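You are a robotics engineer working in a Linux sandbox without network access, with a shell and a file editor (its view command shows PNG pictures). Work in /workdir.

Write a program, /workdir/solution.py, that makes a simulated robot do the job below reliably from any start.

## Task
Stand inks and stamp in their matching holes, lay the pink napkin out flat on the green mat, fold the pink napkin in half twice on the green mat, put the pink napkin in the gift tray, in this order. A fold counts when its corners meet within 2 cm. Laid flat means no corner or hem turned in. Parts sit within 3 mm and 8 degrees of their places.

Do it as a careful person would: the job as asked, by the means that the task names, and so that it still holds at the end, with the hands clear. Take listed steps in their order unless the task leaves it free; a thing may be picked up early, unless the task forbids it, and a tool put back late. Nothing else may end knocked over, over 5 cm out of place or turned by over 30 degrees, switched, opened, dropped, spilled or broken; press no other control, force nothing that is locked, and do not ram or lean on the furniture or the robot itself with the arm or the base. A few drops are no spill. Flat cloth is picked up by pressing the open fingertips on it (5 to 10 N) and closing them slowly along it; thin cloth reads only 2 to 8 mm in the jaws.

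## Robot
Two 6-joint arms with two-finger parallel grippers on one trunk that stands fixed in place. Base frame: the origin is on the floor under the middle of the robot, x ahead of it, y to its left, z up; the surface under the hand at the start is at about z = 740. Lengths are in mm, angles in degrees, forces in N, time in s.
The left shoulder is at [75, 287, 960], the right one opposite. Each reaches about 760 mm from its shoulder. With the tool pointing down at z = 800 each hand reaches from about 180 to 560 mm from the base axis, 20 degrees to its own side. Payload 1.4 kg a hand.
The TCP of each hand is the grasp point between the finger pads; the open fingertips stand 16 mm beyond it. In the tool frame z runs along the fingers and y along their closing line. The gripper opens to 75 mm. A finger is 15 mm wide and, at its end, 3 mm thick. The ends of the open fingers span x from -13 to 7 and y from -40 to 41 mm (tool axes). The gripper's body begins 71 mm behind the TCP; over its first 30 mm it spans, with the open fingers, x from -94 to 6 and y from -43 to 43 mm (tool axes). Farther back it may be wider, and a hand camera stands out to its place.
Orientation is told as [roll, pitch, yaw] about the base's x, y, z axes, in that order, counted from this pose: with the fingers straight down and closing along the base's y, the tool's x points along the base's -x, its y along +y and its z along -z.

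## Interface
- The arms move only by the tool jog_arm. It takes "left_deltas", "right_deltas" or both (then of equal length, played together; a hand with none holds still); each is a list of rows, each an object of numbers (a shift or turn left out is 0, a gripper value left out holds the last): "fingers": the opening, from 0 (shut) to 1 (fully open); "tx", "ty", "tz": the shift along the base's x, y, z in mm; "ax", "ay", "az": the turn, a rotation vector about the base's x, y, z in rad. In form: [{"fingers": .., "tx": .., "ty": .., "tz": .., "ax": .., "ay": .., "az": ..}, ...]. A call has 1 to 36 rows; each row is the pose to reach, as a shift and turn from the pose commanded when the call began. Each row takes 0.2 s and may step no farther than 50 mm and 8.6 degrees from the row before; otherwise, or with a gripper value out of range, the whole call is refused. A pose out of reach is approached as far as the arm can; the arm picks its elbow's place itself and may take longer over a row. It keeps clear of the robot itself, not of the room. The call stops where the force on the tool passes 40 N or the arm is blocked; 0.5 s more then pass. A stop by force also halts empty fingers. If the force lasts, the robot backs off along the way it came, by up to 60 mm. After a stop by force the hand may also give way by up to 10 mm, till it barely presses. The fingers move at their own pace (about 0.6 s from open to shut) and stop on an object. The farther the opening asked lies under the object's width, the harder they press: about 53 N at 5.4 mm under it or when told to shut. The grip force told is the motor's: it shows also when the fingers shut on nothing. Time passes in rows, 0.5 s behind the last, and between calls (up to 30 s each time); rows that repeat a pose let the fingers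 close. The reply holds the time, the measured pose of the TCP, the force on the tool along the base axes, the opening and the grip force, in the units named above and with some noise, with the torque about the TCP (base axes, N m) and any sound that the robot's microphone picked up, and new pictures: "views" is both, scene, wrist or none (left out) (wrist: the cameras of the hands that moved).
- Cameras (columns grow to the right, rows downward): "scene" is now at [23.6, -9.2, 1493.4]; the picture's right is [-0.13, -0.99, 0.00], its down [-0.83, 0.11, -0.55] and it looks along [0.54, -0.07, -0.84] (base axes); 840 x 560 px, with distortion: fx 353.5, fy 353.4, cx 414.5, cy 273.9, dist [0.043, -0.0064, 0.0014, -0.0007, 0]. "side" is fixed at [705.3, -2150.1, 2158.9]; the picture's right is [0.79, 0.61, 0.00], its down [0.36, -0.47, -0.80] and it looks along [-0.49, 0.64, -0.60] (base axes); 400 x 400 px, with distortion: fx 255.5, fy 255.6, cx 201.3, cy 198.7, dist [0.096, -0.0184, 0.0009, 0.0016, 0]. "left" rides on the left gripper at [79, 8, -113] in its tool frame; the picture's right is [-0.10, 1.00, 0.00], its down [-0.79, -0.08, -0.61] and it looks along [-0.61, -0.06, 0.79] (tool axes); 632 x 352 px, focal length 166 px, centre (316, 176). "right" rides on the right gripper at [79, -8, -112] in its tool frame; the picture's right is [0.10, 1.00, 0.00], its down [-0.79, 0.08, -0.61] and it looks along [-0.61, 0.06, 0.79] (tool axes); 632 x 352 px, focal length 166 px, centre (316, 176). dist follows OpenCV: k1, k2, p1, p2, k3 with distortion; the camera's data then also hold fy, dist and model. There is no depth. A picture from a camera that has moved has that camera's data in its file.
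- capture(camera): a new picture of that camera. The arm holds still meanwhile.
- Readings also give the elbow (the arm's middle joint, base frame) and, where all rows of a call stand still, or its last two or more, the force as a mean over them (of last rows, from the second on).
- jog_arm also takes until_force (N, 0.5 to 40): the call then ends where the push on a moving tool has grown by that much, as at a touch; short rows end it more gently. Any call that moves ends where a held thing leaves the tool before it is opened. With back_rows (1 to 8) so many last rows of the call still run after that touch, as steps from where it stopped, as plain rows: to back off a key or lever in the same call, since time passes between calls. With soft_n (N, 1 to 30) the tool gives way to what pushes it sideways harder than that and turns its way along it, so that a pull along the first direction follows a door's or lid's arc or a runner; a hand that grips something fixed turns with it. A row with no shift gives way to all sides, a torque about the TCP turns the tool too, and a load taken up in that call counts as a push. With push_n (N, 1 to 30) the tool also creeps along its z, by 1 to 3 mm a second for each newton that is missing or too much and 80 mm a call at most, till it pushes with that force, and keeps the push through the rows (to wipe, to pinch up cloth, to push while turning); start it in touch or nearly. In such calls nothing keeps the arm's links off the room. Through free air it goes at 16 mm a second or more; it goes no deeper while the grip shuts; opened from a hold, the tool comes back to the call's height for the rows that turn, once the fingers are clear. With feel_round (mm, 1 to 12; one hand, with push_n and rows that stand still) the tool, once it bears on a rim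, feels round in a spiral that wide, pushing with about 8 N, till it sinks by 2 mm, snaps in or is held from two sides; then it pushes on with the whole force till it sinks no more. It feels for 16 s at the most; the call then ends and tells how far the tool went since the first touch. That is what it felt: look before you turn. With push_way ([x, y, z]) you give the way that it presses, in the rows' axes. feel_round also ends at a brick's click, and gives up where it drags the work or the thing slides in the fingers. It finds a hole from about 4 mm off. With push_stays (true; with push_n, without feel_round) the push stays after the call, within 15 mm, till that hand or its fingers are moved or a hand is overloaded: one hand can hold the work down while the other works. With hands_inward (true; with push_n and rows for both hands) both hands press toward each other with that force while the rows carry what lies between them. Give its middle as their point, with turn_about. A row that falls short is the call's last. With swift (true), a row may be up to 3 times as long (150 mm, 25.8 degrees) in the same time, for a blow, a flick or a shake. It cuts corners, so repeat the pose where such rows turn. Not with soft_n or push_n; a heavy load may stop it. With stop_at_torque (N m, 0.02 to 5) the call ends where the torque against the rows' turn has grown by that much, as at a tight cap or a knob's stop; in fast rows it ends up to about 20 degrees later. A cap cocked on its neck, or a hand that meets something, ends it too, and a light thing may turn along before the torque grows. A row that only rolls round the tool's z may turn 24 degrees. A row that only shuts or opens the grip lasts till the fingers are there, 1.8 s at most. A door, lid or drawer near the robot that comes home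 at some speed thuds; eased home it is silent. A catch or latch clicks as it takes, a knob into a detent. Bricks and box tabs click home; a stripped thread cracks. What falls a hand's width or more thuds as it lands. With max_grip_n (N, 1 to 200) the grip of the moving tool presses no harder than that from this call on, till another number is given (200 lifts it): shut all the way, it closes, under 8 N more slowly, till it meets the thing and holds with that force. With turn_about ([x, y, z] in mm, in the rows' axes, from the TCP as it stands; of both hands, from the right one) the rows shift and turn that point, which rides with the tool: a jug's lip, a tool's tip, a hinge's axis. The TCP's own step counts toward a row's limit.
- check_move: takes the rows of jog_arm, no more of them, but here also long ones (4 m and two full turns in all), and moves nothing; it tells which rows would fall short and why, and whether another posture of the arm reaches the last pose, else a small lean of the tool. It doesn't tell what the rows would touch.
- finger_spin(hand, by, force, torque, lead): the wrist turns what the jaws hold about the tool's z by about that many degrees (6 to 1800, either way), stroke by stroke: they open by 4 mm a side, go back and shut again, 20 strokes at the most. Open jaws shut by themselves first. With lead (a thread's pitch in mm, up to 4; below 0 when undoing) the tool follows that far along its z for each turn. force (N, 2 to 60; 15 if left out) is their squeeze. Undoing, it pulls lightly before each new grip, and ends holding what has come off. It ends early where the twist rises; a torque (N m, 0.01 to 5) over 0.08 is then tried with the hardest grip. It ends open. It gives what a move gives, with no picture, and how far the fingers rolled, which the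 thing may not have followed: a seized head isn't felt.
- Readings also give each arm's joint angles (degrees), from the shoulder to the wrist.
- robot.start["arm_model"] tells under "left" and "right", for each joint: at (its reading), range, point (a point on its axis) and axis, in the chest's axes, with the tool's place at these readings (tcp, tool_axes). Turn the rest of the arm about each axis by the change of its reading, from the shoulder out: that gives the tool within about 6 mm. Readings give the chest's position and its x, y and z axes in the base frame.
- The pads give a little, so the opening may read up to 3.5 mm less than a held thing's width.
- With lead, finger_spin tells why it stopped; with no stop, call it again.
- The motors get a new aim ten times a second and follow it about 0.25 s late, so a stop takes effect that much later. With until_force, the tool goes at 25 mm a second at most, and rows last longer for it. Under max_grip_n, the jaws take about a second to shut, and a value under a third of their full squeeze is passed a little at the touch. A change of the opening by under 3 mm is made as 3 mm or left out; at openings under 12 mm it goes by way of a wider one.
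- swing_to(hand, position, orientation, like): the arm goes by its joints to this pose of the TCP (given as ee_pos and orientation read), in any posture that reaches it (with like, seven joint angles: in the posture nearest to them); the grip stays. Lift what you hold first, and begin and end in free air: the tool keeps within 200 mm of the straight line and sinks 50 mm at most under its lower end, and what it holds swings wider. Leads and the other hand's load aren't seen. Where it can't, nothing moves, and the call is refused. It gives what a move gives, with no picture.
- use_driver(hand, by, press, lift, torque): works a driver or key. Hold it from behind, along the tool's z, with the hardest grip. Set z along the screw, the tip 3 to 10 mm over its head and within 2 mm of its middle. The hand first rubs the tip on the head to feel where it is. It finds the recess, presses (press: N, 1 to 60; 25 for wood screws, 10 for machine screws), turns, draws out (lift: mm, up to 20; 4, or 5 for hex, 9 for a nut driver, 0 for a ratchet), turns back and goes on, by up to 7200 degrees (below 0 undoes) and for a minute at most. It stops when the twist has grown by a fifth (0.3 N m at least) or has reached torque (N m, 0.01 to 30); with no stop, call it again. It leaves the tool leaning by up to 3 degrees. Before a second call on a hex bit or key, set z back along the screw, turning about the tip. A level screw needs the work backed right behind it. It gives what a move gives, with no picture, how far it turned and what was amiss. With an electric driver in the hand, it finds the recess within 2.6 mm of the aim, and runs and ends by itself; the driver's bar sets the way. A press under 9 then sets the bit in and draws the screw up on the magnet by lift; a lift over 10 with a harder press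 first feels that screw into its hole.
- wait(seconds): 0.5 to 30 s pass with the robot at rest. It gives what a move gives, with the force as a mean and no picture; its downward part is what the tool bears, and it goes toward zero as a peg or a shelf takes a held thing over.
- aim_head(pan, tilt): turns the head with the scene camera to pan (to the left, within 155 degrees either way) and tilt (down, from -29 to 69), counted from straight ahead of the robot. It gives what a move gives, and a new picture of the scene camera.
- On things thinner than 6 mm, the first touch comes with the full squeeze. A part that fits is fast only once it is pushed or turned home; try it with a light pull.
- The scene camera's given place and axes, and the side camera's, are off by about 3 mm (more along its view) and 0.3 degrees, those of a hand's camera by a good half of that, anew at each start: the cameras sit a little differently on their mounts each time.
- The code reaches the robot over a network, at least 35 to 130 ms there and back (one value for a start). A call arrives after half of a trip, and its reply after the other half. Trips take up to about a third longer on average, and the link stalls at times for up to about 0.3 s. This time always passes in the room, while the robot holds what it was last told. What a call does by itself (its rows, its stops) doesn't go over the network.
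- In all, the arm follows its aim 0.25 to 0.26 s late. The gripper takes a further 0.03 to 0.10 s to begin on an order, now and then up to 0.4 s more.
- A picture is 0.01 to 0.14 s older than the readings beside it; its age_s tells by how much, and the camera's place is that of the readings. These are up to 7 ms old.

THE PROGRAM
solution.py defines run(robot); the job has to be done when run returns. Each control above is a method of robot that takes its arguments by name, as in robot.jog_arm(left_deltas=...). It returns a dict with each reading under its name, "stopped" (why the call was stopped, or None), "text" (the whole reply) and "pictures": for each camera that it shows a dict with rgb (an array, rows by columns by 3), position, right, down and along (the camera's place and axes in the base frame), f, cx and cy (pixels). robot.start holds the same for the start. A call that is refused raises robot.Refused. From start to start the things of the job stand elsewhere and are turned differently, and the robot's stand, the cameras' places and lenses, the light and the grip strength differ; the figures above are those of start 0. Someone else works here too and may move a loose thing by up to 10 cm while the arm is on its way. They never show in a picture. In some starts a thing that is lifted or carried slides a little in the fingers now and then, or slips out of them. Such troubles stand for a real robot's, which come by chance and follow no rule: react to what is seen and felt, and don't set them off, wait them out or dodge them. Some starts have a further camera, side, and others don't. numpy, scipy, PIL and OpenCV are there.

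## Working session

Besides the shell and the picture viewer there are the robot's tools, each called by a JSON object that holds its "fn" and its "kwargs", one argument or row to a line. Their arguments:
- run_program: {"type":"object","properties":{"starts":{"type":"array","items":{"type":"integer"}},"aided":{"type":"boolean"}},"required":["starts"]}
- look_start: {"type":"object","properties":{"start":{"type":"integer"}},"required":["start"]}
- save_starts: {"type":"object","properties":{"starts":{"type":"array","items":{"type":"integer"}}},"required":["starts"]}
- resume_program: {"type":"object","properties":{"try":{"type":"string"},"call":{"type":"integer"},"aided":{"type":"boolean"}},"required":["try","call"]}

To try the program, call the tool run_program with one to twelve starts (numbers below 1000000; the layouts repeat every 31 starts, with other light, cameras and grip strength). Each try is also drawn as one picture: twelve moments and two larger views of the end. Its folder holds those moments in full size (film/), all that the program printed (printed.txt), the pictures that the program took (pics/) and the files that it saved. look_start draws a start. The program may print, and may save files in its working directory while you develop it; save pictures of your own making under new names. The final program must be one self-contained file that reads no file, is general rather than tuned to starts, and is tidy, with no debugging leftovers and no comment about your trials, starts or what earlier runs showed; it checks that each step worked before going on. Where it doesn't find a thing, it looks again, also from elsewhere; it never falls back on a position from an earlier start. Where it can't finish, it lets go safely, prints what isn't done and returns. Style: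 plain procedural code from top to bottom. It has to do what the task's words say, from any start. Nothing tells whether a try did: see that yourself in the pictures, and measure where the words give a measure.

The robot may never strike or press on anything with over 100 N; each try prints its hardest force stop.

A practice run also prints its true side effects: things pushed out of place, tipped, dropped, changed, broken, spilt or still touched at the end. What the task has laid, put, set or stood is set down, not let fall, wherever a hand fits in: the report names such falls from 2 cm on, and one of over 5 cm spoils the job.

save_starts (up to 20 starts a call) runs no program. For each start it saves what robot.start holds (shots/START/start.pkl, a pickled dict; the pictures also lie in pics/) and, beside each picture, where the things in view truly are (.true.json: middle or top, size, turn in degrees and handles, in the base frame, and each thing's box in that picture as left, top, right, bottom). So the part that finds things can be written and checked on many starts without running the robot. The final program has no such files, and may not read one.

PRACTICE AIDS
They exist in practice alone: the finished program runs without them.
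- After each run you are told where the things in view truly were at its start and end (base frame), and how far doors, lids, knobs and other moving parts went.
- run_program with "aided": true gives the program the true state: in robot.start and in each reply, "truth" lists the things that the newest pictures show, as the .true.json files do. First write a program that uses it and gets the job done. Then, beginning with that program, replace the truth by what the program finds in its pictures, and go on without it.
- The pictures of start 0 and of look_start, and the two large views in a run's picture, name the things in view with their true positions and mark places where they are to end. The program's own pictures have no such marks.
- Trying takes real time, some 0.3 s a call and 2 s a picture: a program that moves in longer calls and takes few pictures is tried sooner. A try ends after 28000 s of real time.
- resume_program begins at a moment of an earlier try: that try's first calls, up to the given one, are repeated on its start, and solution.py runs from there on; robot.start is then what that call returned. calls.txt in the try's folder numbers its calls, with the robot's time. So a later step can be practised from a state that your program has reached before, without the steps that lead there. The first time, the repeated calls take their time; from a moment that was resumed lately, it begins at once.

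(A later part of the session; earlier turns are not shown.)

```bash
cd /workdir/dev; cat p5_fold.py; cat p6_tray.py; cat p7_main.py
```

```text
# ---------------------------------------------------------------- folding the napkin

# The way of the fingertips in laying the hanging napkin down for each fold, as (distance still to go, height, trail).
FIRST_DESCENT = ((215, 162, 0), (135, 122, 20), (45, 26, 40), (0, 14, 40))
SECOND_DESCENT = ((215, 150, 20), (120, 104, 36), (45, 26, 48), (0, 14, 48))


def carrying(S, side, frame, hold, ahead, height, trail):
    """The best (cost, pose) for a hand in a frame, with its fingers trailing along x by about trail degrees.

    hold is the hand's (y in the frame, yaw in the frame, lean).
    """
    aside, turn, lean = hold
    point, yaw, best = from_frame(frame, [ahead, aside], MAT_Z + height), np.degrees(frame[2]) + turn, (np.inf, None)
    for roll in sorted(range(-48, 49, 4), key=lambda roll: abs(roll - trail)):
        if abs(roll - trail) / 5 < best[0]:
            pose = tips_at(point, tool(yaw, lean, -np.sign(turn) * roll))
            cost = min(strain(S, side, pose, SHUT_HAND), 300 - margin(S, side, *pose)) + abs(roll - trail) / 5
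            best = min(best, (cost, pose), key=lambda entry: entry[0])
    return best


def plan_fold(S, start, choices, opening, frames, costs, descent):
    """The cheapest (cost, frame, holds) for pinching in the start frame and laying down in one of these frames.

    choices lists the (cost, holds) to choose from.
    """
    points, options, best = hand_points(opening), [], (np.inf, None, None)
    for cost, holds in choices:
        poses = [{side: tips_at(from_frame(start, [0, aside], MAT_Z + z), tool(np.degrees(start[2]) + turn, lean))
                  for side, (aside, turn, lean) in holds.items()} for z in (-6, 50)]
        options.append((cost + sum(max(strain(S, side, pair[side], points) for pair in poses) for side in SIDES)
                        + crowding(S, poses[0]), holds))
    for effort, holds in sorted(options, key=lambda option: option[0])[:6]:
        for cost, frame in zip(costs + effort, frames):
            for stage in descent[::3]:
                if cost < best[0]:
                    found = {side: carrying(S, side, frame, hold, *stage) for side, hold in holds.items()}
                    cost += found['left'][0] + found['right'][0] + crowding(S, {side: found[side][1] for side in SIDES})
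            best = min(best, (cost, frame, holds), key=lambda entry: entry[0])
    return best


def likeliest(S, frames, footprint, extra, count=24):
    """Those of these frames, and their costs, in which a footprint lies best on the mat and clear of the tray."""
    costs = frame_costs(S, frames, footprint, [], 1.0, extra)
    return frames[np.argsort(costs)[:count]], np.sort(costs)[:count]


def plan_first_fold(S, line):
    """The (cost, frame, holds, start frame) for lifting the flat napkin by its left and right edge, and laying it aslant."""
    corners = four_corners(line)
    start, half = abreast((corners[1] + corners[2]) / 2, (corners[0] + corners[3]) / 2)
    frames = grid(S['mat'][0] + np.arange(-155, 51, 15), S['mat'][1] + np.arange(-75, 181, 15), np.radians([-40, -45, -50]))
    far = np.linalg.norm(in_frames(frames, [(60, 0)])[:, 0] - arm_base('right'), axis=1)
    frames, costs = likeliest(S, frames, oblong(12, 108, 126), np.abs(frames[:, 1] - 60) / 15 + 3 * np.maximum(far - 505, 0), 90)
    choices = [((left + right) / 3, {'left': (half - 20, -80, left), 'right': (20 - half, 90, right)})
               for left, right in grid(range(1, 20, 6), range(1, 20, 6))]
    return *plan_fold(S, start, choices, 44, frames, costs, FIRST_DESCENT), start


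def plan_second_fold(S, line):
    """The same for lifting the doubled napkin by its long edges, and laying it toward the robot."""
    corners = four_corners(line)
    first = np.linalg.norm(corners - np.roll(corners, 1, 0), axis=1).argmax()
    middles = ((corners + np.roll(corners, 1, 0)) / 2)[[first, first - 2]]
    start, half = abreast(*sorted(middles, key=lambda middle: -middle[1]))
    frames = grid(np.arange(340, 461, 20), S['mat'][1] + np.arange(-120, 121, 20), np.radians([-20, -10, 0, 10]))
    frames, costs = likeliest(S, frames, oblong(-30, 130, 78), np.abs(frames - [380, -30, -0.35]) @ [0.1, 0.1, 15], 40)
    choices = [((left + right) / 4 + (90 - turn) / 3, {'left': (half - 20, -90, left), 'right': (20 - half, turn, right)})
               for left, right, turn in grid(range(16, 41, 4), range(4, 33, 4), (90, 84, 78))]
    return *plan_fold(S, start, choices, 70, frames, costs, SECOND_DESCENT), start


def napkin_end(pic, spot, yaw, way):
    """How far the napkin reaches to the left (way 1) or right (-1) of a hand at a spot, in that hand's picture."""
    reach = np.arange(80, 186)
    points = from_frame(np.r_[spot, np.radians(yaw)], grid(range(-8, 9, 4), way * reach), CLOTH_Z + 1)
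    pinkness = (sample(smooth(pic, 0.7) / pic['white'], project(pic, points)) @ [1, -2, 1]).reshape(-1, len(reach)).mean(0)
    fall = pinkness[:-4] - pinkness[4:]
    weights = np.maximum(fall - 0.6 * fall.max(), 0) + 1e-9
    return weights @ reach[2:-2] / weights.sum()


def centred(S, bites, opening):
    """The bites, moved to just midway between the napkin's ends as each hand's own camera sees them."""
    result = dict(bites)
    if come_down(S, bites, opening, 20):
        for side, (spot, yaw, lean) in bites.items():
            pic = hand_picture(S, side)
            left, right = napkin_end(pic, spot, yaw, 1), napkin_end(pic, spot, yaw, -1)
            keep(S, pic, 'centre'); say('centred', side, round(left, 1), round(right, 1))  #DEV
            if abs(left + right - NAPKIN - 6) < 22 and abs(left - right) < 20:
                result[side] = spot + toward(yaw + 90) * (left - right) / 2, yaw, lean
    return result


def fold(S, plan, opening, force, descent, widen):
    """Pinches the napkin at both ends of its middle line, lifts it so that it hangs doubled, and lays it down."""
    _, frame, holds, start = plan
    bites = {side: (from_frame(start, [0, aside], 0)[:2], np.degrees(start[2]) + turn, lean) for side, (aside, turn, lean) in holds.items()}
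    def log(t, f): say(t, to_frame(f, corners(S)).T.round().astype(int).tolist(), (nap()[:, 2] - 742).astype(int), [width(S, side) for side in SIDES])  #DEV
    say('fold', round(plan[0]), start * [1, 1, 57.3], frame * [1, 1, 57.3], {s: np.round(h).tolist() for s, h in holds.items()}); log('before', start); S['last'] = frame  #DEV
    if not pinch(S, centred(S, bites, opening), opening, force):
        return
    log('pinched', start)  #DEV
    holds = {side: (aside + np.sign(aside) * widen, turn, lean) for side, (aside, turn, lean) in holds.items()}

    def sweep(stages, **options):
        paths = {side: [carrying(S, side, where, hold, *stage)[1] for where, stage in stages] for side, hold in holds.items()}
        return move(S, paths, **options) and all(holds_cloth(S, side) for side in SIDES)

    ahead, height, trail = descent[0]
    top = np.r_[from_frame(frame, [ahead, 0], 0)[:2], frame[2]]
    way = [(start + (top - start) * share, (0, height + 8 * (1 - share), trail * share)) for share in np.linspace(0, 1, 5)]
    if not (sweep([(start, (0, height / 2, 0)), way[0]], step=24) and sweep(way[1:], step=26, turn=5, hold=3)):
        return
    settle(S, SIDES, 4, 1)
    log('hanging', frame); keep(S, head_picture(S), 'hang')  #DEV
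    if sweep([(frame, np.add(a, np.subtract(b, a) * share)) for a, b in zip(descent, descent[1:]) for share in (0.5, 1)], step=26, hold=2):
        log('laid', frame)  #DEV
        S['let go at'] = [tips(S, side) for side in SIDES]
        grip(S, dict.fromkeys(SIDES, 22))
        sweep([(frame, (-opening / 2 - 4, 16, descent[-1][2]))], step=10)


def misfit(line, length, breadth):
    """By how many mm an outline differs from an oblong of this size."""
    sides = sorted(cv2.minAreaRect(np.float32(line))[1])
    return max(abs(sides[0] - breadth), abs(sides[1] - length), abs(area(line) - length * breadth) / length)


def look_at_fold(S):
    release(S, opening=26, height=14)
    line = look_at_napkin(S, z=CLOTH_Z + 2)
    judged(S, line); checkpoint(S, '%s_%d' % (S['tag'], DEV['calls']))  #DEV
    return line


def fold_twice(S):
    """Lays the napkin flat and folds it twice, beginning anew if a fold turns out badly.  Gives the packet's outline."""
    loose = []
    for _ in range(8):
        line, plan = lay_flat(S, loose)
        checkpoint(S, 'flat%d' % DEV['calls']); S['tag'] = 'fold1'  #DEV
        fold(S, plan, 44, 7, FIRST_DESCENT, 6)
        line, loose = look_at_fold(S), []
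        if misfit(line, 316, 158) < 14: closeups(S, line)  #DEV
        for _ in range(2):
            if misfit(line, 316, 158) < 14 and (plan := plan_second_fold(S, line))[0] < 300:
                S['tag'] = 'fold2'  #DEV
                fold(S, plan, 70, 10, SECOND_DESCENT, 2)
                line = look_at_fold(S)
                loose = [from_frame(plan[1], [135, -75], 0)[:2]] if misfit(line, 158, 156) < 30 else []
        if loose: closeups(S, line)  #DEV
        if gaps().max() > 21: continue  #DEV
        if loose and misfit(line, 158, 156) < 16:
            return line
    raise Trouble('the folds do not come out neatly')


# ---------------------------------------------------------------- moving the tray, and putting the napkin in it

# Where the tray can be held: (u, v) on a wall and the wall's way in degrees.
WALL_GRIPS = ([(u, v, way) for u in (-103, 103) for v in (-45, -15, 20, 60, 105) for way in (-90, 90)]
              + [(u, 138, way) for u in (-60, 0, 60) for way in (0, 180)])
WALL_OPENING = 20.0
# The way of the fingertips in towing the packet in, as (distance from the middle of the tray's floor, height).
TOW = ((180, 50), (100, 52), (20, 36), (-50, 20), (-106, 16))


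def with_tray(S, frame):
    """The scene as it would be with the tray in another frame."""
    scene = dict(S, tray=frame)
    scene['feet'] = {colour: hole_place(scene, colour) for colour in S['placed']}
    return scene


def on_wall(frame, hold, height):
    """The left hand's pose with its fingertips astride the tray's wall, at a height over the rim."""
    u, v, way, lean = hold
    return tips_at(from_frame(frame, [u, v], RIM_Z + height), tool(np.degrees(frame[2]) + way, lean))


def way_between(start, goal, count):
    return np.linspace(start, np.r_[goal[:2], start[2] + wrap(goal[2] - start[2], 2 * np.pi)], count)


def wall_grip(S, goal, packet=None):
    """The best (cost, hold) for carrying the tray to a frame, with the fingers clear of a packet that lies in it."""
    points = hand_points(WALL_OPENING)
    points, best = points[points[:, 2] < -20], (np.inf, None)
    scenes = [with_tray(S, frame) for frame in way_between(S['tray'], goal, 3)]
    for u, v, way in WALL_GRIPS:
        bias = np.hypot(u, v + 30) / 6 - 17 + abs(v + 30) / 15
        if packet is not None:
            bias += 3 * max(22 - np.linalg.norm(packet - from_frame(S['tray'], [u, v], 0)[:2], axis=1).min(), 0)
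        for lean in sorted(range(-15, 42, 4), key=lambda lean: abs(lean - 5)):
            cost = bias + abs(lean - 5) / 5
            for scene in scenes:
                if cost < best[0]:
                    cost += max(strain(scene, 'left', on_wall(scene['tray'], (u, v, way, lean), z), points) for z in (-16, 40))
            best = min(best, (cost, (u, v, way, lean)), key=lambda entry: entry[0])
    return best


def carry_tray(S, goal, packet=None):
    """Lifts the tray a little by its wall and sets it down in another frame."""
    cost, hold = wall_grip(S, goal, packet)
    say('carry tray', S['tray'] * [1, 1, 57.3], goal * [1, 1, 57.3], cost, hold)  #DEV
    frames = way_between(S['tray'], goal, 6)
    if cost > 150 or not travel(S, 'left', on_wall(frames[0], hold, 15), hold=1, fingers={'left': WALL_OPENING}):
        return
    settle(S, ['left'], 2, 3)
    move(S, {'left': on_wall(frames[0], hold, -15)}, step=10, hold=1)
    settle(S, ['left'], 2.5, 2)
    if miss(S, 'left')[2] < 6:
        grip(S, {'left': [13, 7, 0, 0]}, rows=4)
        say('wall', width(S, 'left'), miss(S, 'left'))  #DEV
        if (0.9 < width(S, 'left') < 9 and move(S, {'left': on_wall(frames[0], hold, 3)}, step=6, hold=1)
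                and move(S, {'left': [on_wall(frame, hold, 3) for frame in frames[1:]]}, step=12, turn=3, hold=2)):
            settle(S, ['left'], 3, 2)
        p, R = S['aim']['left']
        move(S, {'left': (at(p, on_wall(goal, hold, -17)[0][2]), R)}, step=6, hold=2)
    let_go(S, 'left', WALL_OPENING)


def move_tray(S, goal, within=12.0, loaded=False):
    """Brings the tray to a frame and checks that it got there.  loaded: the folded napkin lies in it."""
    for count in range(5):
        pic = look_for_tray(S)
        off = S['tray'] - goal
        say('tray off', off[:2], wrap(np.degrees(off[2])))  #DEV
        if np.linalg.norm(off[:2]) < within and abs(wrap(np.degrees(off[2]))) < within / 2:
            return True
        if count < 4:
            packet = napkin_outline(pic, S['mat'], FLOOR_Z + 10) if loaded else None
            steps = [frame for frame in way_between(S['tray'], goal, 4)[:0:-1] if wall_grip(S, frame, packet)[0] < 90]
            carry_tray(S, steps[0] if steps else goal, packet)
    return False


def tray_faults(S, frames):
    """By how many mm the tray, in each of these frames, would come too near the wall, the trunk or the table's edge."""
    rim = in_frames(frames, oblong(-TRAY_HALF[0], *TRAY_HALF))
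    return np.maximum([rim[..., 1].max(1) - S['mat'][1] - WALL_FROM_MAT + 25, TRUNK_X + 25 - rim[..., 0].min(1),
                       S['mat'][0] - 165 - frames[:, 0]], 0).sum(0)


def make_room(S):
    """Moves the tray to the left where it, or what stands in it, is in the way of the work on the mat."""
    def lack(frames):
        rim = in_frames(frames, oblong(-TRAY_HALF[0], *TRAY_HALF))[..., 1].min(1)
        holes = in_frames(frames, list(HOLES.values()))[..., 1].min(1)
        return np.maximum(max(S['mat'][1] + 200, 130) - rim, max(S['mat'][1] + 230, 230) - holes)

    if lack(S['tray'][None])[0] > 0:
        changes = grid([-40, 0, 40], np.arange(10, 330, 10), np.radians(np.arange(-90, 91, 10)))
        frames = S['tray'] + changes
        costs = 2 * np.maximum(lack(frames) + 25, 0) + 5 * tray_faults(S, frames) + np.abs(changes) @ [0.1, 0.1, 12]
        move_tray(S, min(frames[np.argsort(costs)[:12]], key=lambda frame: wall_grip(S, frame)[0] // 20), 20)


def closed_corner(line):
    """The frame at the packet's near left corner, where all its layers join; its x runs along the diagonal."""
    corners = four_corners(line)
    middle = corners.mean(0)
    corner = corners[((corners - middle) @ toward(115)).argmax()]
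    frame = np.r_[corner, np.radians(heading(middle - corner))]
    return np.r_[from_frame(frame, [to_frame(frame, line)[:, 0].min(), 0], 0)[:2], frame[2]]


def towing(S, frame, ahead, height):
    """The pose of the left hand with its fingertips on a frame's x axis, and closing along it."""
    point, yaw = from_frame(frame, [ahead, 0], MAT_Z + height), wrap(np.degrees(frame[2]) + 110, 180) - 20
    return max((tips_at(point, tool(yaw, lean)) for lean in range(4, 42, 2)), key=lambda pose: min(margin(S, 'left', *pose), 8))


def nip(S, corner, inside):
    """Grips the packet's corner: one finger rests on it, and the other one comes up to that from outside."""
    openings = np.linspace(inside + 10, 0, 7)
    above = [towing(S, corner, inside - openings[0] / 2, height) for height in (50, 15)]
    if not (travel(S, 'left', above[0], hold=1, fingers={'left': openings[0]}) and move(S, {'left': above[1]}, step=15, hold=1)):
        return False
    settle(S, ['left'], 2, 3)
    a = nap()  #DEV
    poses = [pressing(S, 'left', towing(S, corner, inside - opening / 2, 2), 2.5) for opening in openings]
    move(S, {'left': poses[0]}, step=8, hold=2)
    if not move(S, {'left': poses[1:]}, hold=2, fingers={'left': openings[1:]}):
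        grip(S, {'left': 0})
    say('nip', inside, corner * [1, 1, 57.3], width(S, 'left'), to_frame(corner, tips(S, 'left')), gaps().max(), (to_frame(corner, nap()) - to_frame(corner, a)).T.round().tolist())  #DEV
    return move(S, {'left': towing(S, corner, inside - 8, 12)}, step=8, hold=1) and holds_cloth(S, 'left')


def lane(tray, slant):
    """The frame in the middle of the tray's floor whose x runs to one (slant 1) or the other (-1) of its free corners."""
    return np.r_[from_frame(tray, FLOOR_MIDDLE, 0)[:2], tray[2] + np.radians(90 + 45 * slant)]


def dock(S, corner):
    """The frame for the tray that has a free corner just before the packet's corner, and the slant of the lane from there."""
    options = []
    for swerve, slant in grid(np.arange(-40, 21, 4), [-1, 1]):
        way = corner[2] + np.radians(swerve)
        turn = way - np.radians(90 + 45 * slant)
        frame = np.r_[from_frame(np.r_[from_frame(np.r_[corner[:2], way], [-190, 0], 0)[:2], turn], -FLOOR_MIDDLE, 0)[:2], turn]
        cost = abs(swerve) / 2 + abs(wrap(np.degrees(turn - S['tray'][2]))) / 15 + tray_faults(S, frame[None])[0] / 2
        cost += strain(with_tray(S, frame), 'left', towing(S, lane(frame, slant), *TOW[-1]), hand_points(20))
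        options.append((cost, frame, slant, swerve))
    say('dock', [(round(c), (f * [1, 1, 57.3]).round().tolist(), int(w), int(v)) for c, f, w, v in sorted(options, key=lambda o: o[0])[:3]])  #DEV
    options = sorted(options, key=lambda option: option[0])[:5]
    return min(options, key=lambda option: option[0] + min(wall_grip(S, option[1])[0], 60))[1:3]


def put_in_tray(S, line):
    """Brings the tray up to the packet, and tows that by its closed corner over the wall.  True if it lies neatly inside."""
    for inside in (19, 23, 27, 27):
        look_for_tray(S)
        frame, slant = dock(S, closed_corner(line))
        if not move_tray(S, frame, 14):
            raise Trouble('the tray cannot be brought up to the napkin')
        line = look_at_napkin(S, z=CLOTH_Z + 4)
        checkpoint(S, 'staged%d' % DEV['calls'])  #DEV
        S['last'] = lane(S['tray'], slant)  #DEV
        if misfit(line, 158, 156) > 22:
            return False
        if nip(S, closed_corner(line), inside):
            move(S, {'left': [towing(S, lane(S['tray'], slant), *stage) for stage in TOW]}, step=10, turn=4, hold=2)
        release(S, ['left'], 20, 12)
        S['tag'] = 'tray'  #DEV
        line = look_at_napkin(S, z=CLOTH_Z + 4)
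        judged(S, line)  #DEV
        if off_tray(S, line).min() < 1:
            return lies_in_tray(S, line)
    return False


def lies_in_tray(S, line):
    say('in tray', within_floor(S, line).min().round(), misfit(line, 160, 156))  #DEV
    return within_floor(S, line).min() > -12 and misfit(line, 160, 156) < 30


def take_out(S):
    """Lifts a napkin that has come to lie badly off the tray, and lays it on the mat."""
    for _ in range(4):
        look_for_tray(S)
        line = look_at_napkin(S)
        if off_tray(S, line).min() > 0:
            return
        cost, *bite = bite_near(S, 'left', line, line.mean(0) + S['dice'].normal(0, 15, 2))
        frame = best_frame(S, frames_round(S, np.arange(0, 360, 30)), oblong(0, 300, 80), [('left', (0, 0), 500), ('left', (330, 0), 520)])
        if cost < np.inf and pinch(S, {'left': bite}, 34, 6):
            lay(S, frame, 330, {'left': (0, None)})
        release(S)


# ---------------------------------------------------------------- the job

def pack_napkin(S, undone):
    """Folds the napkin and puts it in the tray, and carries the tray back to where it stood."""
    for _ in range(3):
        make_room(S)
        line = fold_twice(S)
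        checkpoint(S, 'twice%d' % DEV['calls'])  #DEV
        undone[:] = STEPS[3:]
        if put_in_tray(S, line):
            checkpoint(S, 'in')  #DEV
            break
        undone[:] = STEPS[1:]
        take_out(S)
    else:
        raise Trouble('the napkin does not come to lie neatly in the tray')
    undone[:] = STEPS[4:]
    if not move_tray(S, S['tray home'], 16, loaded=True):
        raise Trouble('the tray cannot be carried back')
    S['tag'] = 'home'  #DEV
    line = look_at_napkin(S, z=CLOTH_Z + 4)
    judged(S, line)  #DEV
    undone[:] = [] if lies_in_tray(S, line) else STEPS[3:4]


STEPS = ['standing the inks and the stamp in their holes', 'laying the napkin flat', 'folding it twice',
         'putting it in the tray', 'leaving the tray in its place']


def run(robot):
    robot = Wrap(robot)  #DEV
    S = begin(robot)
    undone = list(STEPS)
    try:
        get_ready(S)
        checkpoint(S, 'ready')  #DEV
        stand_parts(S)
        checkpoint(S, 'parts')  #DEV
        undone.pop(0)
        pack_napkin(S, undone)
    except (Trouble, robot.Refused) as trouble:
        print('Trouble:', trouble)
        release(S, [side for side in SIDES if 'mat' in S and holds_cloth(S, side)])
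    except Exception: print(traceback.format_exc())  #DEV
    withdraw(S)
    print('Not done: ' + '; '.join(undone) if undone else 'Done.')
    print(' \n' * 1100)  #DEV
```

```bash
cd /workdir/dev; cat p1_base.py
```

```text
"""Stands the inks and the stamp in the gift tray, lays the napkin flat, folds it twice and puts it in the tray.

Lengths are in mm and angles in radians unless a name or a comment says degrees.  A pose is (position, rotation
matrix).  S is the dict that holds the robot, its last reply and all that has been measured so far.
"""
import itertools

import cv2
import numpy as np
from scipy.ndimage import gaussian_filter1d, map_coordinates, maximum_filter1d
from scipy.optimize import least_squares
from scipy.spatial.transform import Rotation

# ---------------------------------------------------------------- the arms

SIDES = {'left': 1, 'right': -1}
DOWN = np.diag([-1.0, 1.0, -1.0])
UP = np.array([0.0, 0.0, 1.0])
JOINT_POINTS = np.array([[60, 0, 919], [80, 0, 960], [80, 0, 1224], [325, 0, 1284], [325, 0, 1210], [325, 0, 1210.0]])
JOINT_AXES = np.array([[0, 0, 1], [0, 1, 0], [0, 1, 0], [0, 1, 0], [1, 0, 0], [0, 0, 1.0]])
HOME_TCP = np.array([281, 0, 1043.7])
JOINT_LOW = np.radians([-140, -80, -68, -172, -80, -112])
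JOINT_HIGH = np.radians([140, 110, 80, -5, 80, 112])
BACKLASH = np.radians([0.17, 0.05, 0.02, 0.02, 0.12, 0.07])
STIFFNESS = np.array([80, 80, 80, 10, 10, 10.0])
JOINT_LAG = np.array([0, 0, 0, 0.45, 0.45, 0.45])
TIP = 16.0


def rot(vector):
    return cv2.Rodrigues(np.asarray(vector, float))[0]


def rotvec(R):
    return Rotation.from_matrix(R).as_rotvec()


def unit(v):
    return np.asarray(v, float) / (np.linalg.norm(v, axis=-1, keepdims=True) + 1e-12)


def heading(v):
    return np.degrees(np.arctan2(v[1], v[0]))


def toward(degrees):
    return np.array([np.cos(np.radians(degrees)), np.sin(np.radians(degrees))])


def wrap(degrees, period=360):
    return (degrees + period / 2) % period - period / 2


def at(xy, z):
    return np.array([xy[0], xy[1], z], float)


def grid(*ranges):
    return np.array(list(itertools.product(*ranges)), float)


def tool(yaw=0.0, lean=0.0, roll=0.0):
    """Fingers down, the hand facing yaw, the fingers leaning ahead by lean and to the left by roll (degrees)."""
    yaw, lean, roll = np.radians([yaw, lean, roll])
    return rot([0, 0, yaw]) @ rot([roll, 0, 0]) @ rot([0, -lean, 0]) @ DOWN


def arm_base(side):
    return np.array([60.0, 300.0 * SIDES[side]])


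def forward(side, q):
    R, t = np.eye(3), np.array([0.0, 300.0 * SIDES[side], 0.0])
    for point, axis, angle in zip(JOINT_POINTS, JOINT_AXES, q):
        turn = rot(axis * angle)
        t, R = R @ (point - turn @ point) + t, R @ turn
    return R @ HOME_TCP + t, R @ DOWN


def inverse(side, p, R):
    """Joint angles for a pose; the arm is taken as stretched where the pose is too far."""
    wrist = p + R @ [-44, 0, -166.3] - at(arm_base(side), 960)
    pan = np.arctan2(wrist[1], wrist[0])
    M = rot([0, 0, -pan]) @ R @ DOWN
    pitch, tilt, spin = np.arctan2(M[0, 2], M[2, 2]), -np.arcsin(np.clip(M[1, 2], -1, 1)), np.arctan2(M[1, 0], M[1, 1])
    r, z = np.hypot(wrist[0], wrist[1]) - 20 + 74 * np.sin(pitch), wrist[2] + 74 * np.cos(pitch)
    upper, fore, span = 264.0, np.hypot(245, 60), np.hypot(r, z)
    shoulder = np.arctan2(r, z) - np.arccos(np.clip((upper ** 2 + span ** 2 - fore ** 2) / (2 * upper * span), -1, 1))
    slope = np.arctan2(r - upper * np.sin(shoulder), z - upper * np.cos(shoulder)) - np.arctan2(245, 60)
    return np.array([pan, shoulder, slope - shoulder, pitch - slope, tilt, spin])


def read_pose(reply, side):
    R = Rotation.from_euler('xyz', reply[side + '_orientation'], degrees=True).as_matrix() @ DOWN
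    return np.array(reply[side + '_ee_pos'], float), R


def true_pose(side, model, q):
    """Where the tool is at these joint readings; model holds joint offsets (degrees), base shift, camera errors."""
    p, R = forward(side, q + np.radians(model[:6]))
    return p + model[6:9], R


def joints_for(S, side, p, R):
    model = S['model'][side]
    return inverse(side, p - model[6:9], R) - np.radians(model[:6])


def margin(S, side, p, R):
    """Degrees that the joints have left to their limits at a pose; below 0 it is out of reach."""
    q = joints_for(S, side, p, R)
    return np.degrees(min((q - JOINT_LOW).min(), (JOINT_HIGH - q).min()))


def joints_read(S, side):
    return inverse(side, *read_pose(S['reply'], side))


def joints_now(S, side):
    q = joints_read(S, side)
    return q - BACKLASH * np.tanh((S['command'][side] - q) / 0.003)


def hand(S, side):
    return true_pose(side, S['model'][side], joints_now(S, side))


def friction(q):
    """By how much each joint's command has to lead it before it moves."""
    reach = 264 * np.sin(q[1]) + 130
    return np.radians([0.25, 0.35 + 0.0042 * max(reach, 60), 1.0, 0.7, 0.85, 0.75])


# ---------------------------------------------------------------- moving

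class Trouble(Exception):
    """The job cannot be carried on."""


def send(S, plans, fingers=None, **options):
    """Plays rows of commanded joint angles, one list for each side, and keeps track of the command."""
    count = len(next(iter(plans.values())))
    for first in range(0, count, 36):
        rows = {}
        for side, plan in plans.items():
            p0, R0 = forward(side, S['command'][side])
            rows[side + '_deltas'] = []
            for k in range(first, min(first + 36, count)):
                p, R = forward(side, plan[k])
                row = dict(zip(('tx', 'ty', 'tz', 'ax', 'ay', 'az'), map(float, np.r_[p - p0, rotvec(R @ R0.T)])))
                if fingers and side in fingers:
                    openings = np.atleast_1d(fingers[side])
                    row['fingers'] = float(np.clip(openings[min(k, len(openings) - 1)] / 75, 0, 1))
                rows[side + '_deltas'].append(row)
        if first + 36 < count:
            S['reply'] = S['robot'].jog_arm(**rows, **dict(options, views='none'))
        else:
            S['reply'] = S['robot'].jog_arm(**rows, **dict({'views': 'none'}, **options))
        for side, plan in plans.items():
            S['command'][side] = plan[min(first + 36, count) - 1]
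        if S['reply']['stopped']:
            print('stopped:', S['reply']['stopped'])
            for side in plans:
                S['command'][side] = joints_read(S, side)
                S['aim'][side] = hand(S, side)
            return False
        if 'out of reach' in S['reply']['text']:
            for side in plans:
                start_afresh(S, side)
            return False
    return True


def start_afresh(S, side):
    """Makes the command known again, after the robot has changed it by itself, by swinging to where the hand is."""
    reply = S['reply']
    S['command'][side] = joints_read(S, side)
    try:
        S['reply'] = S['robot'].swing_to(hand=side, position=list(reply[side + '_ee_pos']), like=list(reply[side + '_joint angles']),
                                         orientation=list(reply[side + '_orientation']))
        S['astray'].discard(side)
    except S['robot'].Refused:
        S['astray'].add(side)
        say('swing refused', side)  #DEV
    S['aim'][side] = hand(S, side)


def between(a, b, share):
    return a[0] + (b[0] - a[0]) * share, rot(rotvec(b[1] @ a[1].T) * share) @ a[1]


def move(S, paths, step=38.0, turn=6.5, hold=0, fingers=None, **options):
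    """Leads the hands through lists of true poses, with the joints' friction allowed for.  False if stopped."""
    paths = {side: [S['aim'][side]] + (path if isinstance(path, list) else [path]) for side, path in paths.items()}
    poses = {side: [] for side in paths}
    for k in range(len(next(iter(paths.values()))) - 1):
        need = max(max(np.linalg.norm(path[k + 1][0] - path[k][0]) / step,
                       np.degrees(np.linalg.norm(rotvec(path[k + 1][1] @ path[k][1].T))) / turn) for path in paths.values())
        count = max(1, int(np.ceil(need - 1e-6)))
        for side, path in paths.items():
            poses[side] += [between(path[k], path[k + 1], (i + 1) / count) for i in range(count)]
    plans = {}
    for side, path in paths.items():
        last = joints_read(S, side)
        lead = S['command'][side] - last
        plans[side] = []
        angles = [np.clip(joints_for(S, side, *pose), JOINT_LOW, JOINT_HIGH) for pose in poses[side]]
        for q, after in zip(angles, angles[1:] + angles[-1:]):
            limit = friction(q)
            lead = np.clip(lead + np.clip(5 * (q - last), -0.7 * limit, 0.7 * limit), -limit, limit)
            plans[side].append(q + lead + JOINT_LAG * (after - q))
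            last = q
        plans[side] += plans[side][-1:] * hold
        S['aim'][side] = path[-1]
    return send(S, in_small_steps(S, plans), fingers, **options)


def in_small_steps(S, plans):
    """Splits any row that is longer than the robot accepts."""
    def too_long(side, rows):
        poses = [forward(side, q) for q in rows]
        return any(np.linalg.norm(p1 - p0) > 48.5 or np.degrees(np.linalg.norm(rotvec(R1 @ R0.T))) > 8.3
                   for (p0, R0), (p1, R1) in zip(poses, poses[1:]))

    result = {side: [S['command'][side]] for side in plans}
    for k in range(len(next(iter(plans.values())))):
        count = 2
        while any(too_long(side, np.linspace(result[side][-1], plan[k], count)) for side, plan in plans.items()):
            count += 1
        for side, plan in plans.items():
            result[side] += list(np.linspace(result[side][-1], plan[k], count)[1:])
    return {side: rows[1:] for side, rows in result.items()}


def miss(S, side):
    """How far the fingertips are from where they are meant to be."""
    (p, R), (p_aim, R_aim) = hand(S, side), S['aim'][side]
    return p + TIP * R[:, 2] - p_aim - TIP * R_aim[:, 2]


def settle(S, sides, within=1.5, tries=4):
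    """Works off what friction has left between the hands and their aims, the slant of the closing line included."""
    for _ in range(tries):
        plans = {}
        for side in sides:
            slant = np.degrees(hand(S, side)[1][2, 1] - S['aim'][side][1][2, 1])
            if max(np.linalg.norm(miss(S, side)), 4 * abs(slant)) > within:
                goal, q = joints_for(S, side, *S['aim'][side]), joints_read(S, side)
                error = goal - joints_now(S, side)
                way, lead = np.sign(error), S['command'][side] - q
                wanted = q + error + way * np.clip(way * lead, 0.65 * friction(q), friction(q) + np.radians(1.5))
                plans[side] = [np.where(np.abs(error) > np.radians(0.08), wanted, S['command'][side])] * 2
        if not plans or not send(S, in_small_steps(S, plans)):
            break


def tips_at(point, R):
    """The pose that puts the fingertips at a point."""
    return np.asarray(point, float) - TIP * R[:, 2], R


def reaching(S, side, point, yaw=None, lean=10, spare=10, roll=0):
    """Yaw and lean, as near to the wished ones as reach allows, for the fingertips at a point; None if too far."""
    bearing = heading(point[:2] - arm_base(side))
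    yaw = bearing if yaw is None else bearing + wrap(yaw - bearing)
    options = [(extra + 45 * share * abs(yaw - bearing) / 30, yaw + share * (bearing - yaw), lean + extra)
               for share in np.linspace(0, 1, 6) for extra in range(0, 90 - int(lean), 3)]
    for _, turned, leaned in sorted(options):
        if margin(S, side, *tips_at(point, tool(turned, leaned, roll))) > spare:
            return turned, leaned
    return None


def grip(S, openings, rows=3, **options):
    """Moves the fingers to these openings (mm) with the arms at rest."""
    return send(S, {side: [S['command'][side]] * rows for side in openings}, openings, **options)


def width(S, side):
    return S['reply'][side + '_width']


def parked(side):
    return np.array([270.0, 300.0 if side == 'left' else -400.0, 1130.0]), tool(0 if side == 'left' else -25, 35)


def park(S, sides=tuple(SIDES), **options):
    return move(S, {side: parked(side) for side in sides}, step=44, **options)


# ---------------------------------------------------------------- cameras

def camera_axes(pic):
    u, _, v = np.linalg.svd(np.array([pic['right'], pic['down'], pic['along']], float).T)
    return u @ v


def placed(pic, p, R):
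    return dict(pic, position=np.asarray(p, float), right=R[:, 0], down=R[:, 1], along=R[:, 2])


def nudged(pic, x):
    return placed(pic, pic['position'] + x[:3], rot(np.radians(x[3:6])) @ camera_axes(pic))


def project(pic, points):
    c = (np.asarray(points, float) - pic['position']) @ np.array([pic['right'], pic['down'], pic['along']], float).T
    depth = np.maximum(c[..., 2], 1e-3)
    x, y = c[..., 0] / depth, c[..., 1] / depth
    if 'dist' in pic:
        k1, k2, p1, p2, k3 = pic['dist']
        r2 = np.minimum(x * x + y * y, 3.0)
        k = 1 + r2 * (k1 + r2 * (k2 + r2 * k3))
        x, y = x * k + 2 * p1 * x * y + p2 * (r2 + 2 * x * x), y * k + p1 * (r2 + 2 * y * y) + 2 * p2 * x * y
    return np.stack([x * pic['f'] + pic['cx'], y * pic.get('fy', pic['f']) + pic['cy']], -1)


def rays(pic, pixels):
    K = np.array([[pic['f'], 0, pic['cx']], [0, pic.get('fy', pic['f']), pic['cy']], [0, 0, 1]])
    flat = np.asarray(pixels, float).reshape(-1, 1, 2)
    flat = cv2.undistortPoints(flat, K, np.array(pic.get('dist', np.zeros(5)), float)).reshape(-1, 2)
    return np.c_[flat, np.ones(len(flat))] @ camera_axes(pic).T


def on_plane(pic, pixels, z):
    d = rays(pic, pixels)
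    return pic['position'] + d * ((z - pic['position'][2]) / np.minimum(d[:, 2], -1e-3))[:, None]


def in_picture(pic, pixels, border=2):
    height, breadth = pic['rgb'].shape[:2]
    return ((pixels >= border) & (pixels <= [breadth - 1 - border, height - 1 - border])).all(-1)


def sample(image, pixels):
    """The image's values at any array of pixel positions."""
    flat = np.asarray(pixels, float).reshape(-1, 2)
    layers = image[..., None] if image.ndim == 2 else image
    values = np.stack([map_coordinates(layers[..., c], flat.T[::-1], output=np.float32, order=1, mode='nearest')
                       for c in range(layers.shape[2])], -1)
    return values.reshape(np.shape(pixels)[:-1] + image.shape[2:])


def mounted(pic, mount, side, model, q):
    """A hand camera's picture with the place that the arm's model gives it."""
    p, R = true_pose(side, model, q)
    return placed(pic, p + R @ (mount[0] + model[9:12]), R @ rot(np.radians(model[12:15])) @ mount[1])


def hand_picture(S, side):
    """A new picture of a hand's camera, placed where that camera truly is."""
    S['reply'] = S['robot'].jog_arm(**{side + '_deltas': [{}]}, views='wrist')
    pic = S['reply']['pictures'][side]
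    p, R = read_pose(S['reply'], side)
    S['mount'][side] = R.T @ (np.array(pic['position'], float) - p), R.T @ camera_axes(pic)
    return dict(mounted(pic, S['mount'][side], side, S['model'][side], joints_now(S, side)), side=side,
                white=S['white'].get(side))


def head_picture(S):
    pic = S['robot'].capture(camera='scene')['pictures']['scene']
    return nudged(dict(pic, position=np.array(pic['position'], float), white=S['white'].get('head')), S['head error'])


# ---------------------------------------------------------------- the mat, and calibrating on its grid

TABLE_Z = 740.0
MAT_Z = 742.0
MAT_SIZE = np.array([380.0, 420.0])
GRID_SHARE = 0.9434


def to_frame(frame, points):
    """Points in a flat frame (x, y, turn)."""
    c, s = np.cos(frame[2]), np.sin(frame[2])
    return (np.asarray(points, float)[..., :2] - frame[:2]) @ np.array([[c, -s], [s, c]])


def from_frame(frame, points, z):
    c, s = np.cos(frame[2]), np.sin(frame[2])
    xy = np.asarray(points, float) @ np.array([[c, s], [-s, c]]) + frame[:2]
    return np.concatenate([xy, np.broadcast_to(z, xy.shape[:-1])[..., None]], -1)


def smooth(pic, sigma=1.0):
    return cv2.GaussianBlur(pic['rgb'].astype(np.float32), (0, 0), sigma)


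def square(size):
    return np.ones((size, size), np.uint8)


def mat_mask(pic):
    red, green, blue = np.moveaxis(smooth(pic), -1, 0)
    mask = (((green - red) / (green + red + 20) > 0.09) & (green > 0.95 * blue)).astype(np.uint8)
    mask = cv2.morphologyEx(cv2.morphologyEx(mask, cv2.MORPH_CLOSE, square(5)), cv2.MORPH_OPEN, square(5))
    count, labels, stats, _ = cv2.connectedComponentsWithStats(mask)
    if count < 2:
        return mask
    return np.isin(labels, 1 + np.flatnonzero(stats[1:, 4] > 0.1 * stats[1:, 4].max())).astype(np.uint8)


def mat_rim(pic, mask):
    """Pixels where the mat borders on the bare table."""
    outlines = cv2.findContours(mask, cv2.RETR_EXTERNAL, cv2.CHAIN_APPROX_NONE)[0]
    if not outlines:
        return np.zeros((0, 2))
    rim = np.vstack([outline[:, 0] for outline in outlines]).astype(float)
    rim = rim[in_picture(pic, rim, 5)][::2]
    soft = cv2.GaussianBlur(mask.astype(np.float32), (0, 0), 2)
    inward = sample(np.dstack([cv2.Sobel(soft, -1, 1, 0), cv2.Sobel(soft, -1, 0, 1)]), rim)
    inward /= np.linalg.norm(inward, axis=1)[:, None] + 1e-6
    image = smooth(pic)
    greenness = (image[..., 1] - image[..., 0]) / (image[..., 1] + image[..., 0] + 20)
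    sharp = sample(greenness, rim + 2.5 * inward) - sample(greenness, rim - 2.5 * inward) > 0.12
    red, green, blue = sample(image, rim - 4 * inward).T
    bare = (green > 0.95 * np.median(image[..., 1][mask > 0])) & (red + blue < 2.14 * green) & (blue > 0.64 * red)
    return rim[sharp & bare]


def off_rim(mat, points):
    return (np.abs(to_frame(mat, points)) - MAT_SIZE / 2).max(-1)


def softened(errors, scale):
    return np.sign(errors) * scale * np.sqrt(np.log1p((errors / scale) ** 2))


def grid_marks(pic, mat, mask, reach):
    """Points of the mat's grid lines, the pixels where those lines show, and the lines' normals in the picture."""
    lines = np.linspace(-0.5, 0.5, 17) * GRID_SHARE
    middles = (lines[1:] + lines[:-1]) / 2
    a, b = [v.ravel() for v in np.meshgrid(lines, np.r_[middles - 0.01, middles + 0.01])]
    marks, across = np.r_[np.c_[a, b], np.c_[b, a]] * MAT_SIZE, np.repeat(np.eye(2), len(a), 0)
    offsets = np.arange(-11, 11.01, 0.5)
    scans = project(pic, from_frame(mat, marks[:, None] + across[:, None] * offsets[:, None], MAT_Z))
    along = project(pic, from_frame(mat, marks + across[:, ::-1], MAT_Z)) - scans[:, 22]
    normals = along[:, ::-1] * [-1, 1] / (np.linalg.norm(along, axis=1)[:, None] + 1e-9)
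    usable = in_picture(pic, scans).all(1) & (np.abs(((scans[:, 24] - scans[:, 22]) * normals).sum(1)) > 0.25)
    marks, scans, normals = marks[usable], scans[usable], normals[usable]
    light = smooth(pic, 0.7)[..., :2].sum(2)
    profiles = map_coordinates(light - cv2.GaussianBlur(light, (0, 0), 1.8), [scans[..., 1], scans[..., 0]], order=3)
    n, i = np.arange(len(marks)), np.argmax(np.where(np.abs(offsets) <= reach, profiles, -99), 1).clip(1, 43)
    before, peak, after = profiles[n, i - 1], profiles[n, i], profiles[n, i + 1]
    shift = np.clip(0.5 * (before - after) / np.minimum(before - 2 * peak + after, -1e-6), -1, 1)
    found = scans[n, i] + shift[:, None] * (scans[n, i + 1] - scans[n, i - 1]) / 2
    good = (peak > 2.5) & (peak >= before) & (peak >= after) & (sample(cv2.erode(mask, square(5)), found) > 0.5)
    return marks[good], found[good], normals[good]


def find_mat(pic):
    """The mat's frame and the head camera's small error, or None."""
    mask = mat_mask(pic)
    rim_pixels = mat_rim(pic, mask)
    if len(rim_pixels) < 60:
        return None
    rim = on_plane(pic, rim_pixels, MAT_Z)
    inside = on_plane(pic, np.argwhere(mask)[::7, ::-1], MAT_Z)[:, :2].astype(np.float32)
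    middle, _, turn = cv2.minAreaRect(inside)
    best = None
    for quarter in (0, 90):
        mat = np.r_[middle, np.radians(wrap(turn + quarter, 180))]
        for scale in (10, 2):
            mat = least_squares(lambda m: softened(off_rim(m, rim), scale), mat, x_scale=[1, 1, 0.01]).x
        x = np.r_[np.zeros(6), mat]
        for reach, scale in ((10, 2), (6, 0.6), (3, 0.3)):
            marks, found, normals = grid_marks(nudged(pic, x), x[6:], mask, reach)
            fit = least_squares(lambda v: np.r_[softened(((project(nudged(pic, v), from_frame(v[6:], marks, MAT_Z))
                                                           - found) * normals).sum(1), scale),
                                                v[:6] / [3, 3, 4, 0.3, 0.3, 0.3] * 0.4], x, x_scale='jac')
            x = fit.x
        score = np.sum(np.abs(fit.fun[:-6]) < 0.35)
        on_rim = np.mean(np.abs(off_rim(x[6:], on_plane(nudged(pic, x), rim_pixels, MAT_Z))) < 8)
        if score > max(150, 0.7 * len(marks)) and on_rim > 0.75 and (best is None or score > best[0]):
            best = score, x[6:], x[:6]
    return best and best[1:]


def place_by_mat(pic, mat, rough):
    """The picture with its camera placed by the mat's grid, or None.  rough: the rim is matched first."""
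    mask = mat_mask(pic)
    rim = mat_rim(pic, mask)
    if rough:
        rim = rim[np.abs(off_rim(mat, on_plane(pic, rim, MAT_Z))) < 80] if len(rim) else rim
        if len(rim) < 40:
            return None
        weight = 250 / np.linalg.norm(on_plane(pic, rim, MAT_Z) - pic['position'], axis=1)
        x = np.zeros(6)
        for scale in (20, 6, 2):
            x = least_squares(lambda v: np.r_[0.3 * softened(off_rim(mat, on_plane(nudged(pic, v), rim, MAT_Z)) * weight,
                                                             scale), v / [4, 4, 4, 2.5, 2.5, 2.5]], x).x
        pic = nudged(pic, x)
    for reach, scale in ((10, 2), (8, 1), (5, 0.4), (3, 0.3))[0 if rough else 2:]:
        marks, found, normals = grid_marks(pic, mat, mask, reach)
        if len(marks) < 150:
            return None
        points = from_frame(mat, marks, MAT_Z)
        fit = least_squares(lambda v: np.r_[((project(nudged(pic, v), points) - found) * normals).sum(1), v * 0.03],
                            np.zeros(6), loss='cauchy', f_scale=scale)
        pic = nudged(pic, fit.x)
    if np.mean(np.abs(fit.fun[:-6]) < 0.5) < 0.85:
        return None
    if rough and np.mean(np.abs(off_rim(mat, on_plane(pic, rim, MAT_Z))) > 12) > 0.15:
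        return None
    return pic


def table_white(pic, mat):
    """The colour in which this camera shows the white table round the mat."""
    points = from_frame(mat, grid(np.arange(-220, 300, 15), np.arange(-400, 400, 15)), TABLE_Z)
    pixels = project(pic, points[off_rim(mat, points) > 15])
    colours = sample(smooth(pic), pixels[in_picture(pic, pixels)])
    colours = colours[(colours.min(1) > 0.62 * colours.max(1)) & (colours.max(1) < 252)]
    if len(colours) < 10:
        return np.full(3, 200, np.float32)
    return np.median(colours[colours[:, 1] > 0.7 * np.percentile(colours[:, 1], 80)], 0)


def learn_from(S, side, pic, rough=False):
    """Improves the arm's model by a hand picture that shows the mat.  False if the grid was not found."""
    seen = place_by_mat(pic, S['mat'], rough)
    if seen is None:
        return False
    S['sightings'][side].append((joints_now(S, side), seen['position'], camera_axes(seen)))
    mount = S['mount'][side]

    def errors(model):
        parts = [model / np.r_[0.6, 1, 1.2, 3, 3, 3, 12, 12, 8, 1.5, 1.5, 2.5, 0.25, 0.25, 0.25] * 0.6]
        for q, position, axes in S['sightings'][side][-24:]:
            guess = mounted({}, mount, side, model, q)
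            turn = rotvec(camera_axes(guess) @ axes.T)
            shift = guess['position'] - position + np.cross(turn, -axes @ mount[1].T @ mount[0])
            parts.append(softened(np.r_[shift, 5 * np.degrees(turn)], 8 if rough else 2))
        return np.concatenate(parts)

    goal = joints_for(S, side, *S['aim'][side])
    S['model'][side] = least_squares(errors, S['model'][side]).x
    S['aim'][side] = true_pose(side, S['model'][side], goal)
    return True


def calibrate(S, side):
    """Shows the mat to a hand's camera from several sides and fits the arm's model to it."""
    sign, whites = SIDES[side], []
    views = [(20, 70, 930, 0, 5, 0), (110, 0, 900, 45, 28, 0), (30, -60, 880, -15, 15, 0), (-40, 40, 850, -55, 0, 8),
             (-60, 130, 840, 20, 0, -10), (120, 130, 850, -30, 30, 0), (0, 0, 960, 0, 10, 0), (50, 100, 900, 30, 15, 0)]
    for count, (ahead, aside, z, turn, lean, roll) in enumerate(views):
        if count >= 6 and len(S['sightings'][side]) >= 5:
            break
        p = np.array([S['mat'][0] + ahead, np.clip(S['mat'][1] + sign * aside, -150, 150), z])
        p[1] = sign * max(sign * p[1], -70)
        bearing = heading(p[:2] - arm_base(side))
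        for extra in range(0, 40, 4):
            R = tool(bearing, lean + extra, sign * roll) @ rot([0, 0, np.radians(sign * turn + bearing / 2)])
            if margin(S, side, p, R) > 8:
                break
            p[:2] -= 8 * toward(bearing)
        move(S, {side: (p, R)}, step=44, hold=1, fingers={side: 75})
        pic = hand_picture(S, side)
        learn_from(S, side, pic, rough=True)
        whites.append(table_white(pic, S['mat']))
    S['white'][side] = np.median(whites, 0)
    if len(S['sightings'][side]) < 3:
        raise Trouble(f'the {side} hand camera does not find the grid of the mat')


def begin(robot):
    S = {'robot': robot, 'reply': robot.start, 'head error': np.zeros(6), 'mount': {}, 'white': {}, 'astray': set(),
         'model': {side: np.zeros(15) for side in SIDES}, 'sightings': {side: [] for side in SIDES}, 'let go at': [],
         'dice': np.random.default_rng(0)}
    S['command'] = {side: joints_read(S, side) for side in SIDES}
    S['aim'] = {side: hand(S, side) for side in SIDES}
    return S


def get_ready(S):
    """Clears the head's view, finds the mat and calibrates both arms on it."""
    park(S)
    for pan, tilt in ((0, 58), (0, 52), (10, 60), (-10, 60)):
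        S['reply'] = S['robot'].aim_head(pan=pan, tilt=tilt)
        pic = S['reply']['pictures']['scene']
        found = find_mat(dict(pic, position=np.array(pic['position'], float)))
        if found:
            break
    else:
        raise Trouble('the green mat is not in view')
    S['mat'], S['head error'] = found
    S['white']['head'] = table_white(pic, S['mat'])
    for side in SIDES:
        calibrate(S, side)
        park(S, [side])
```

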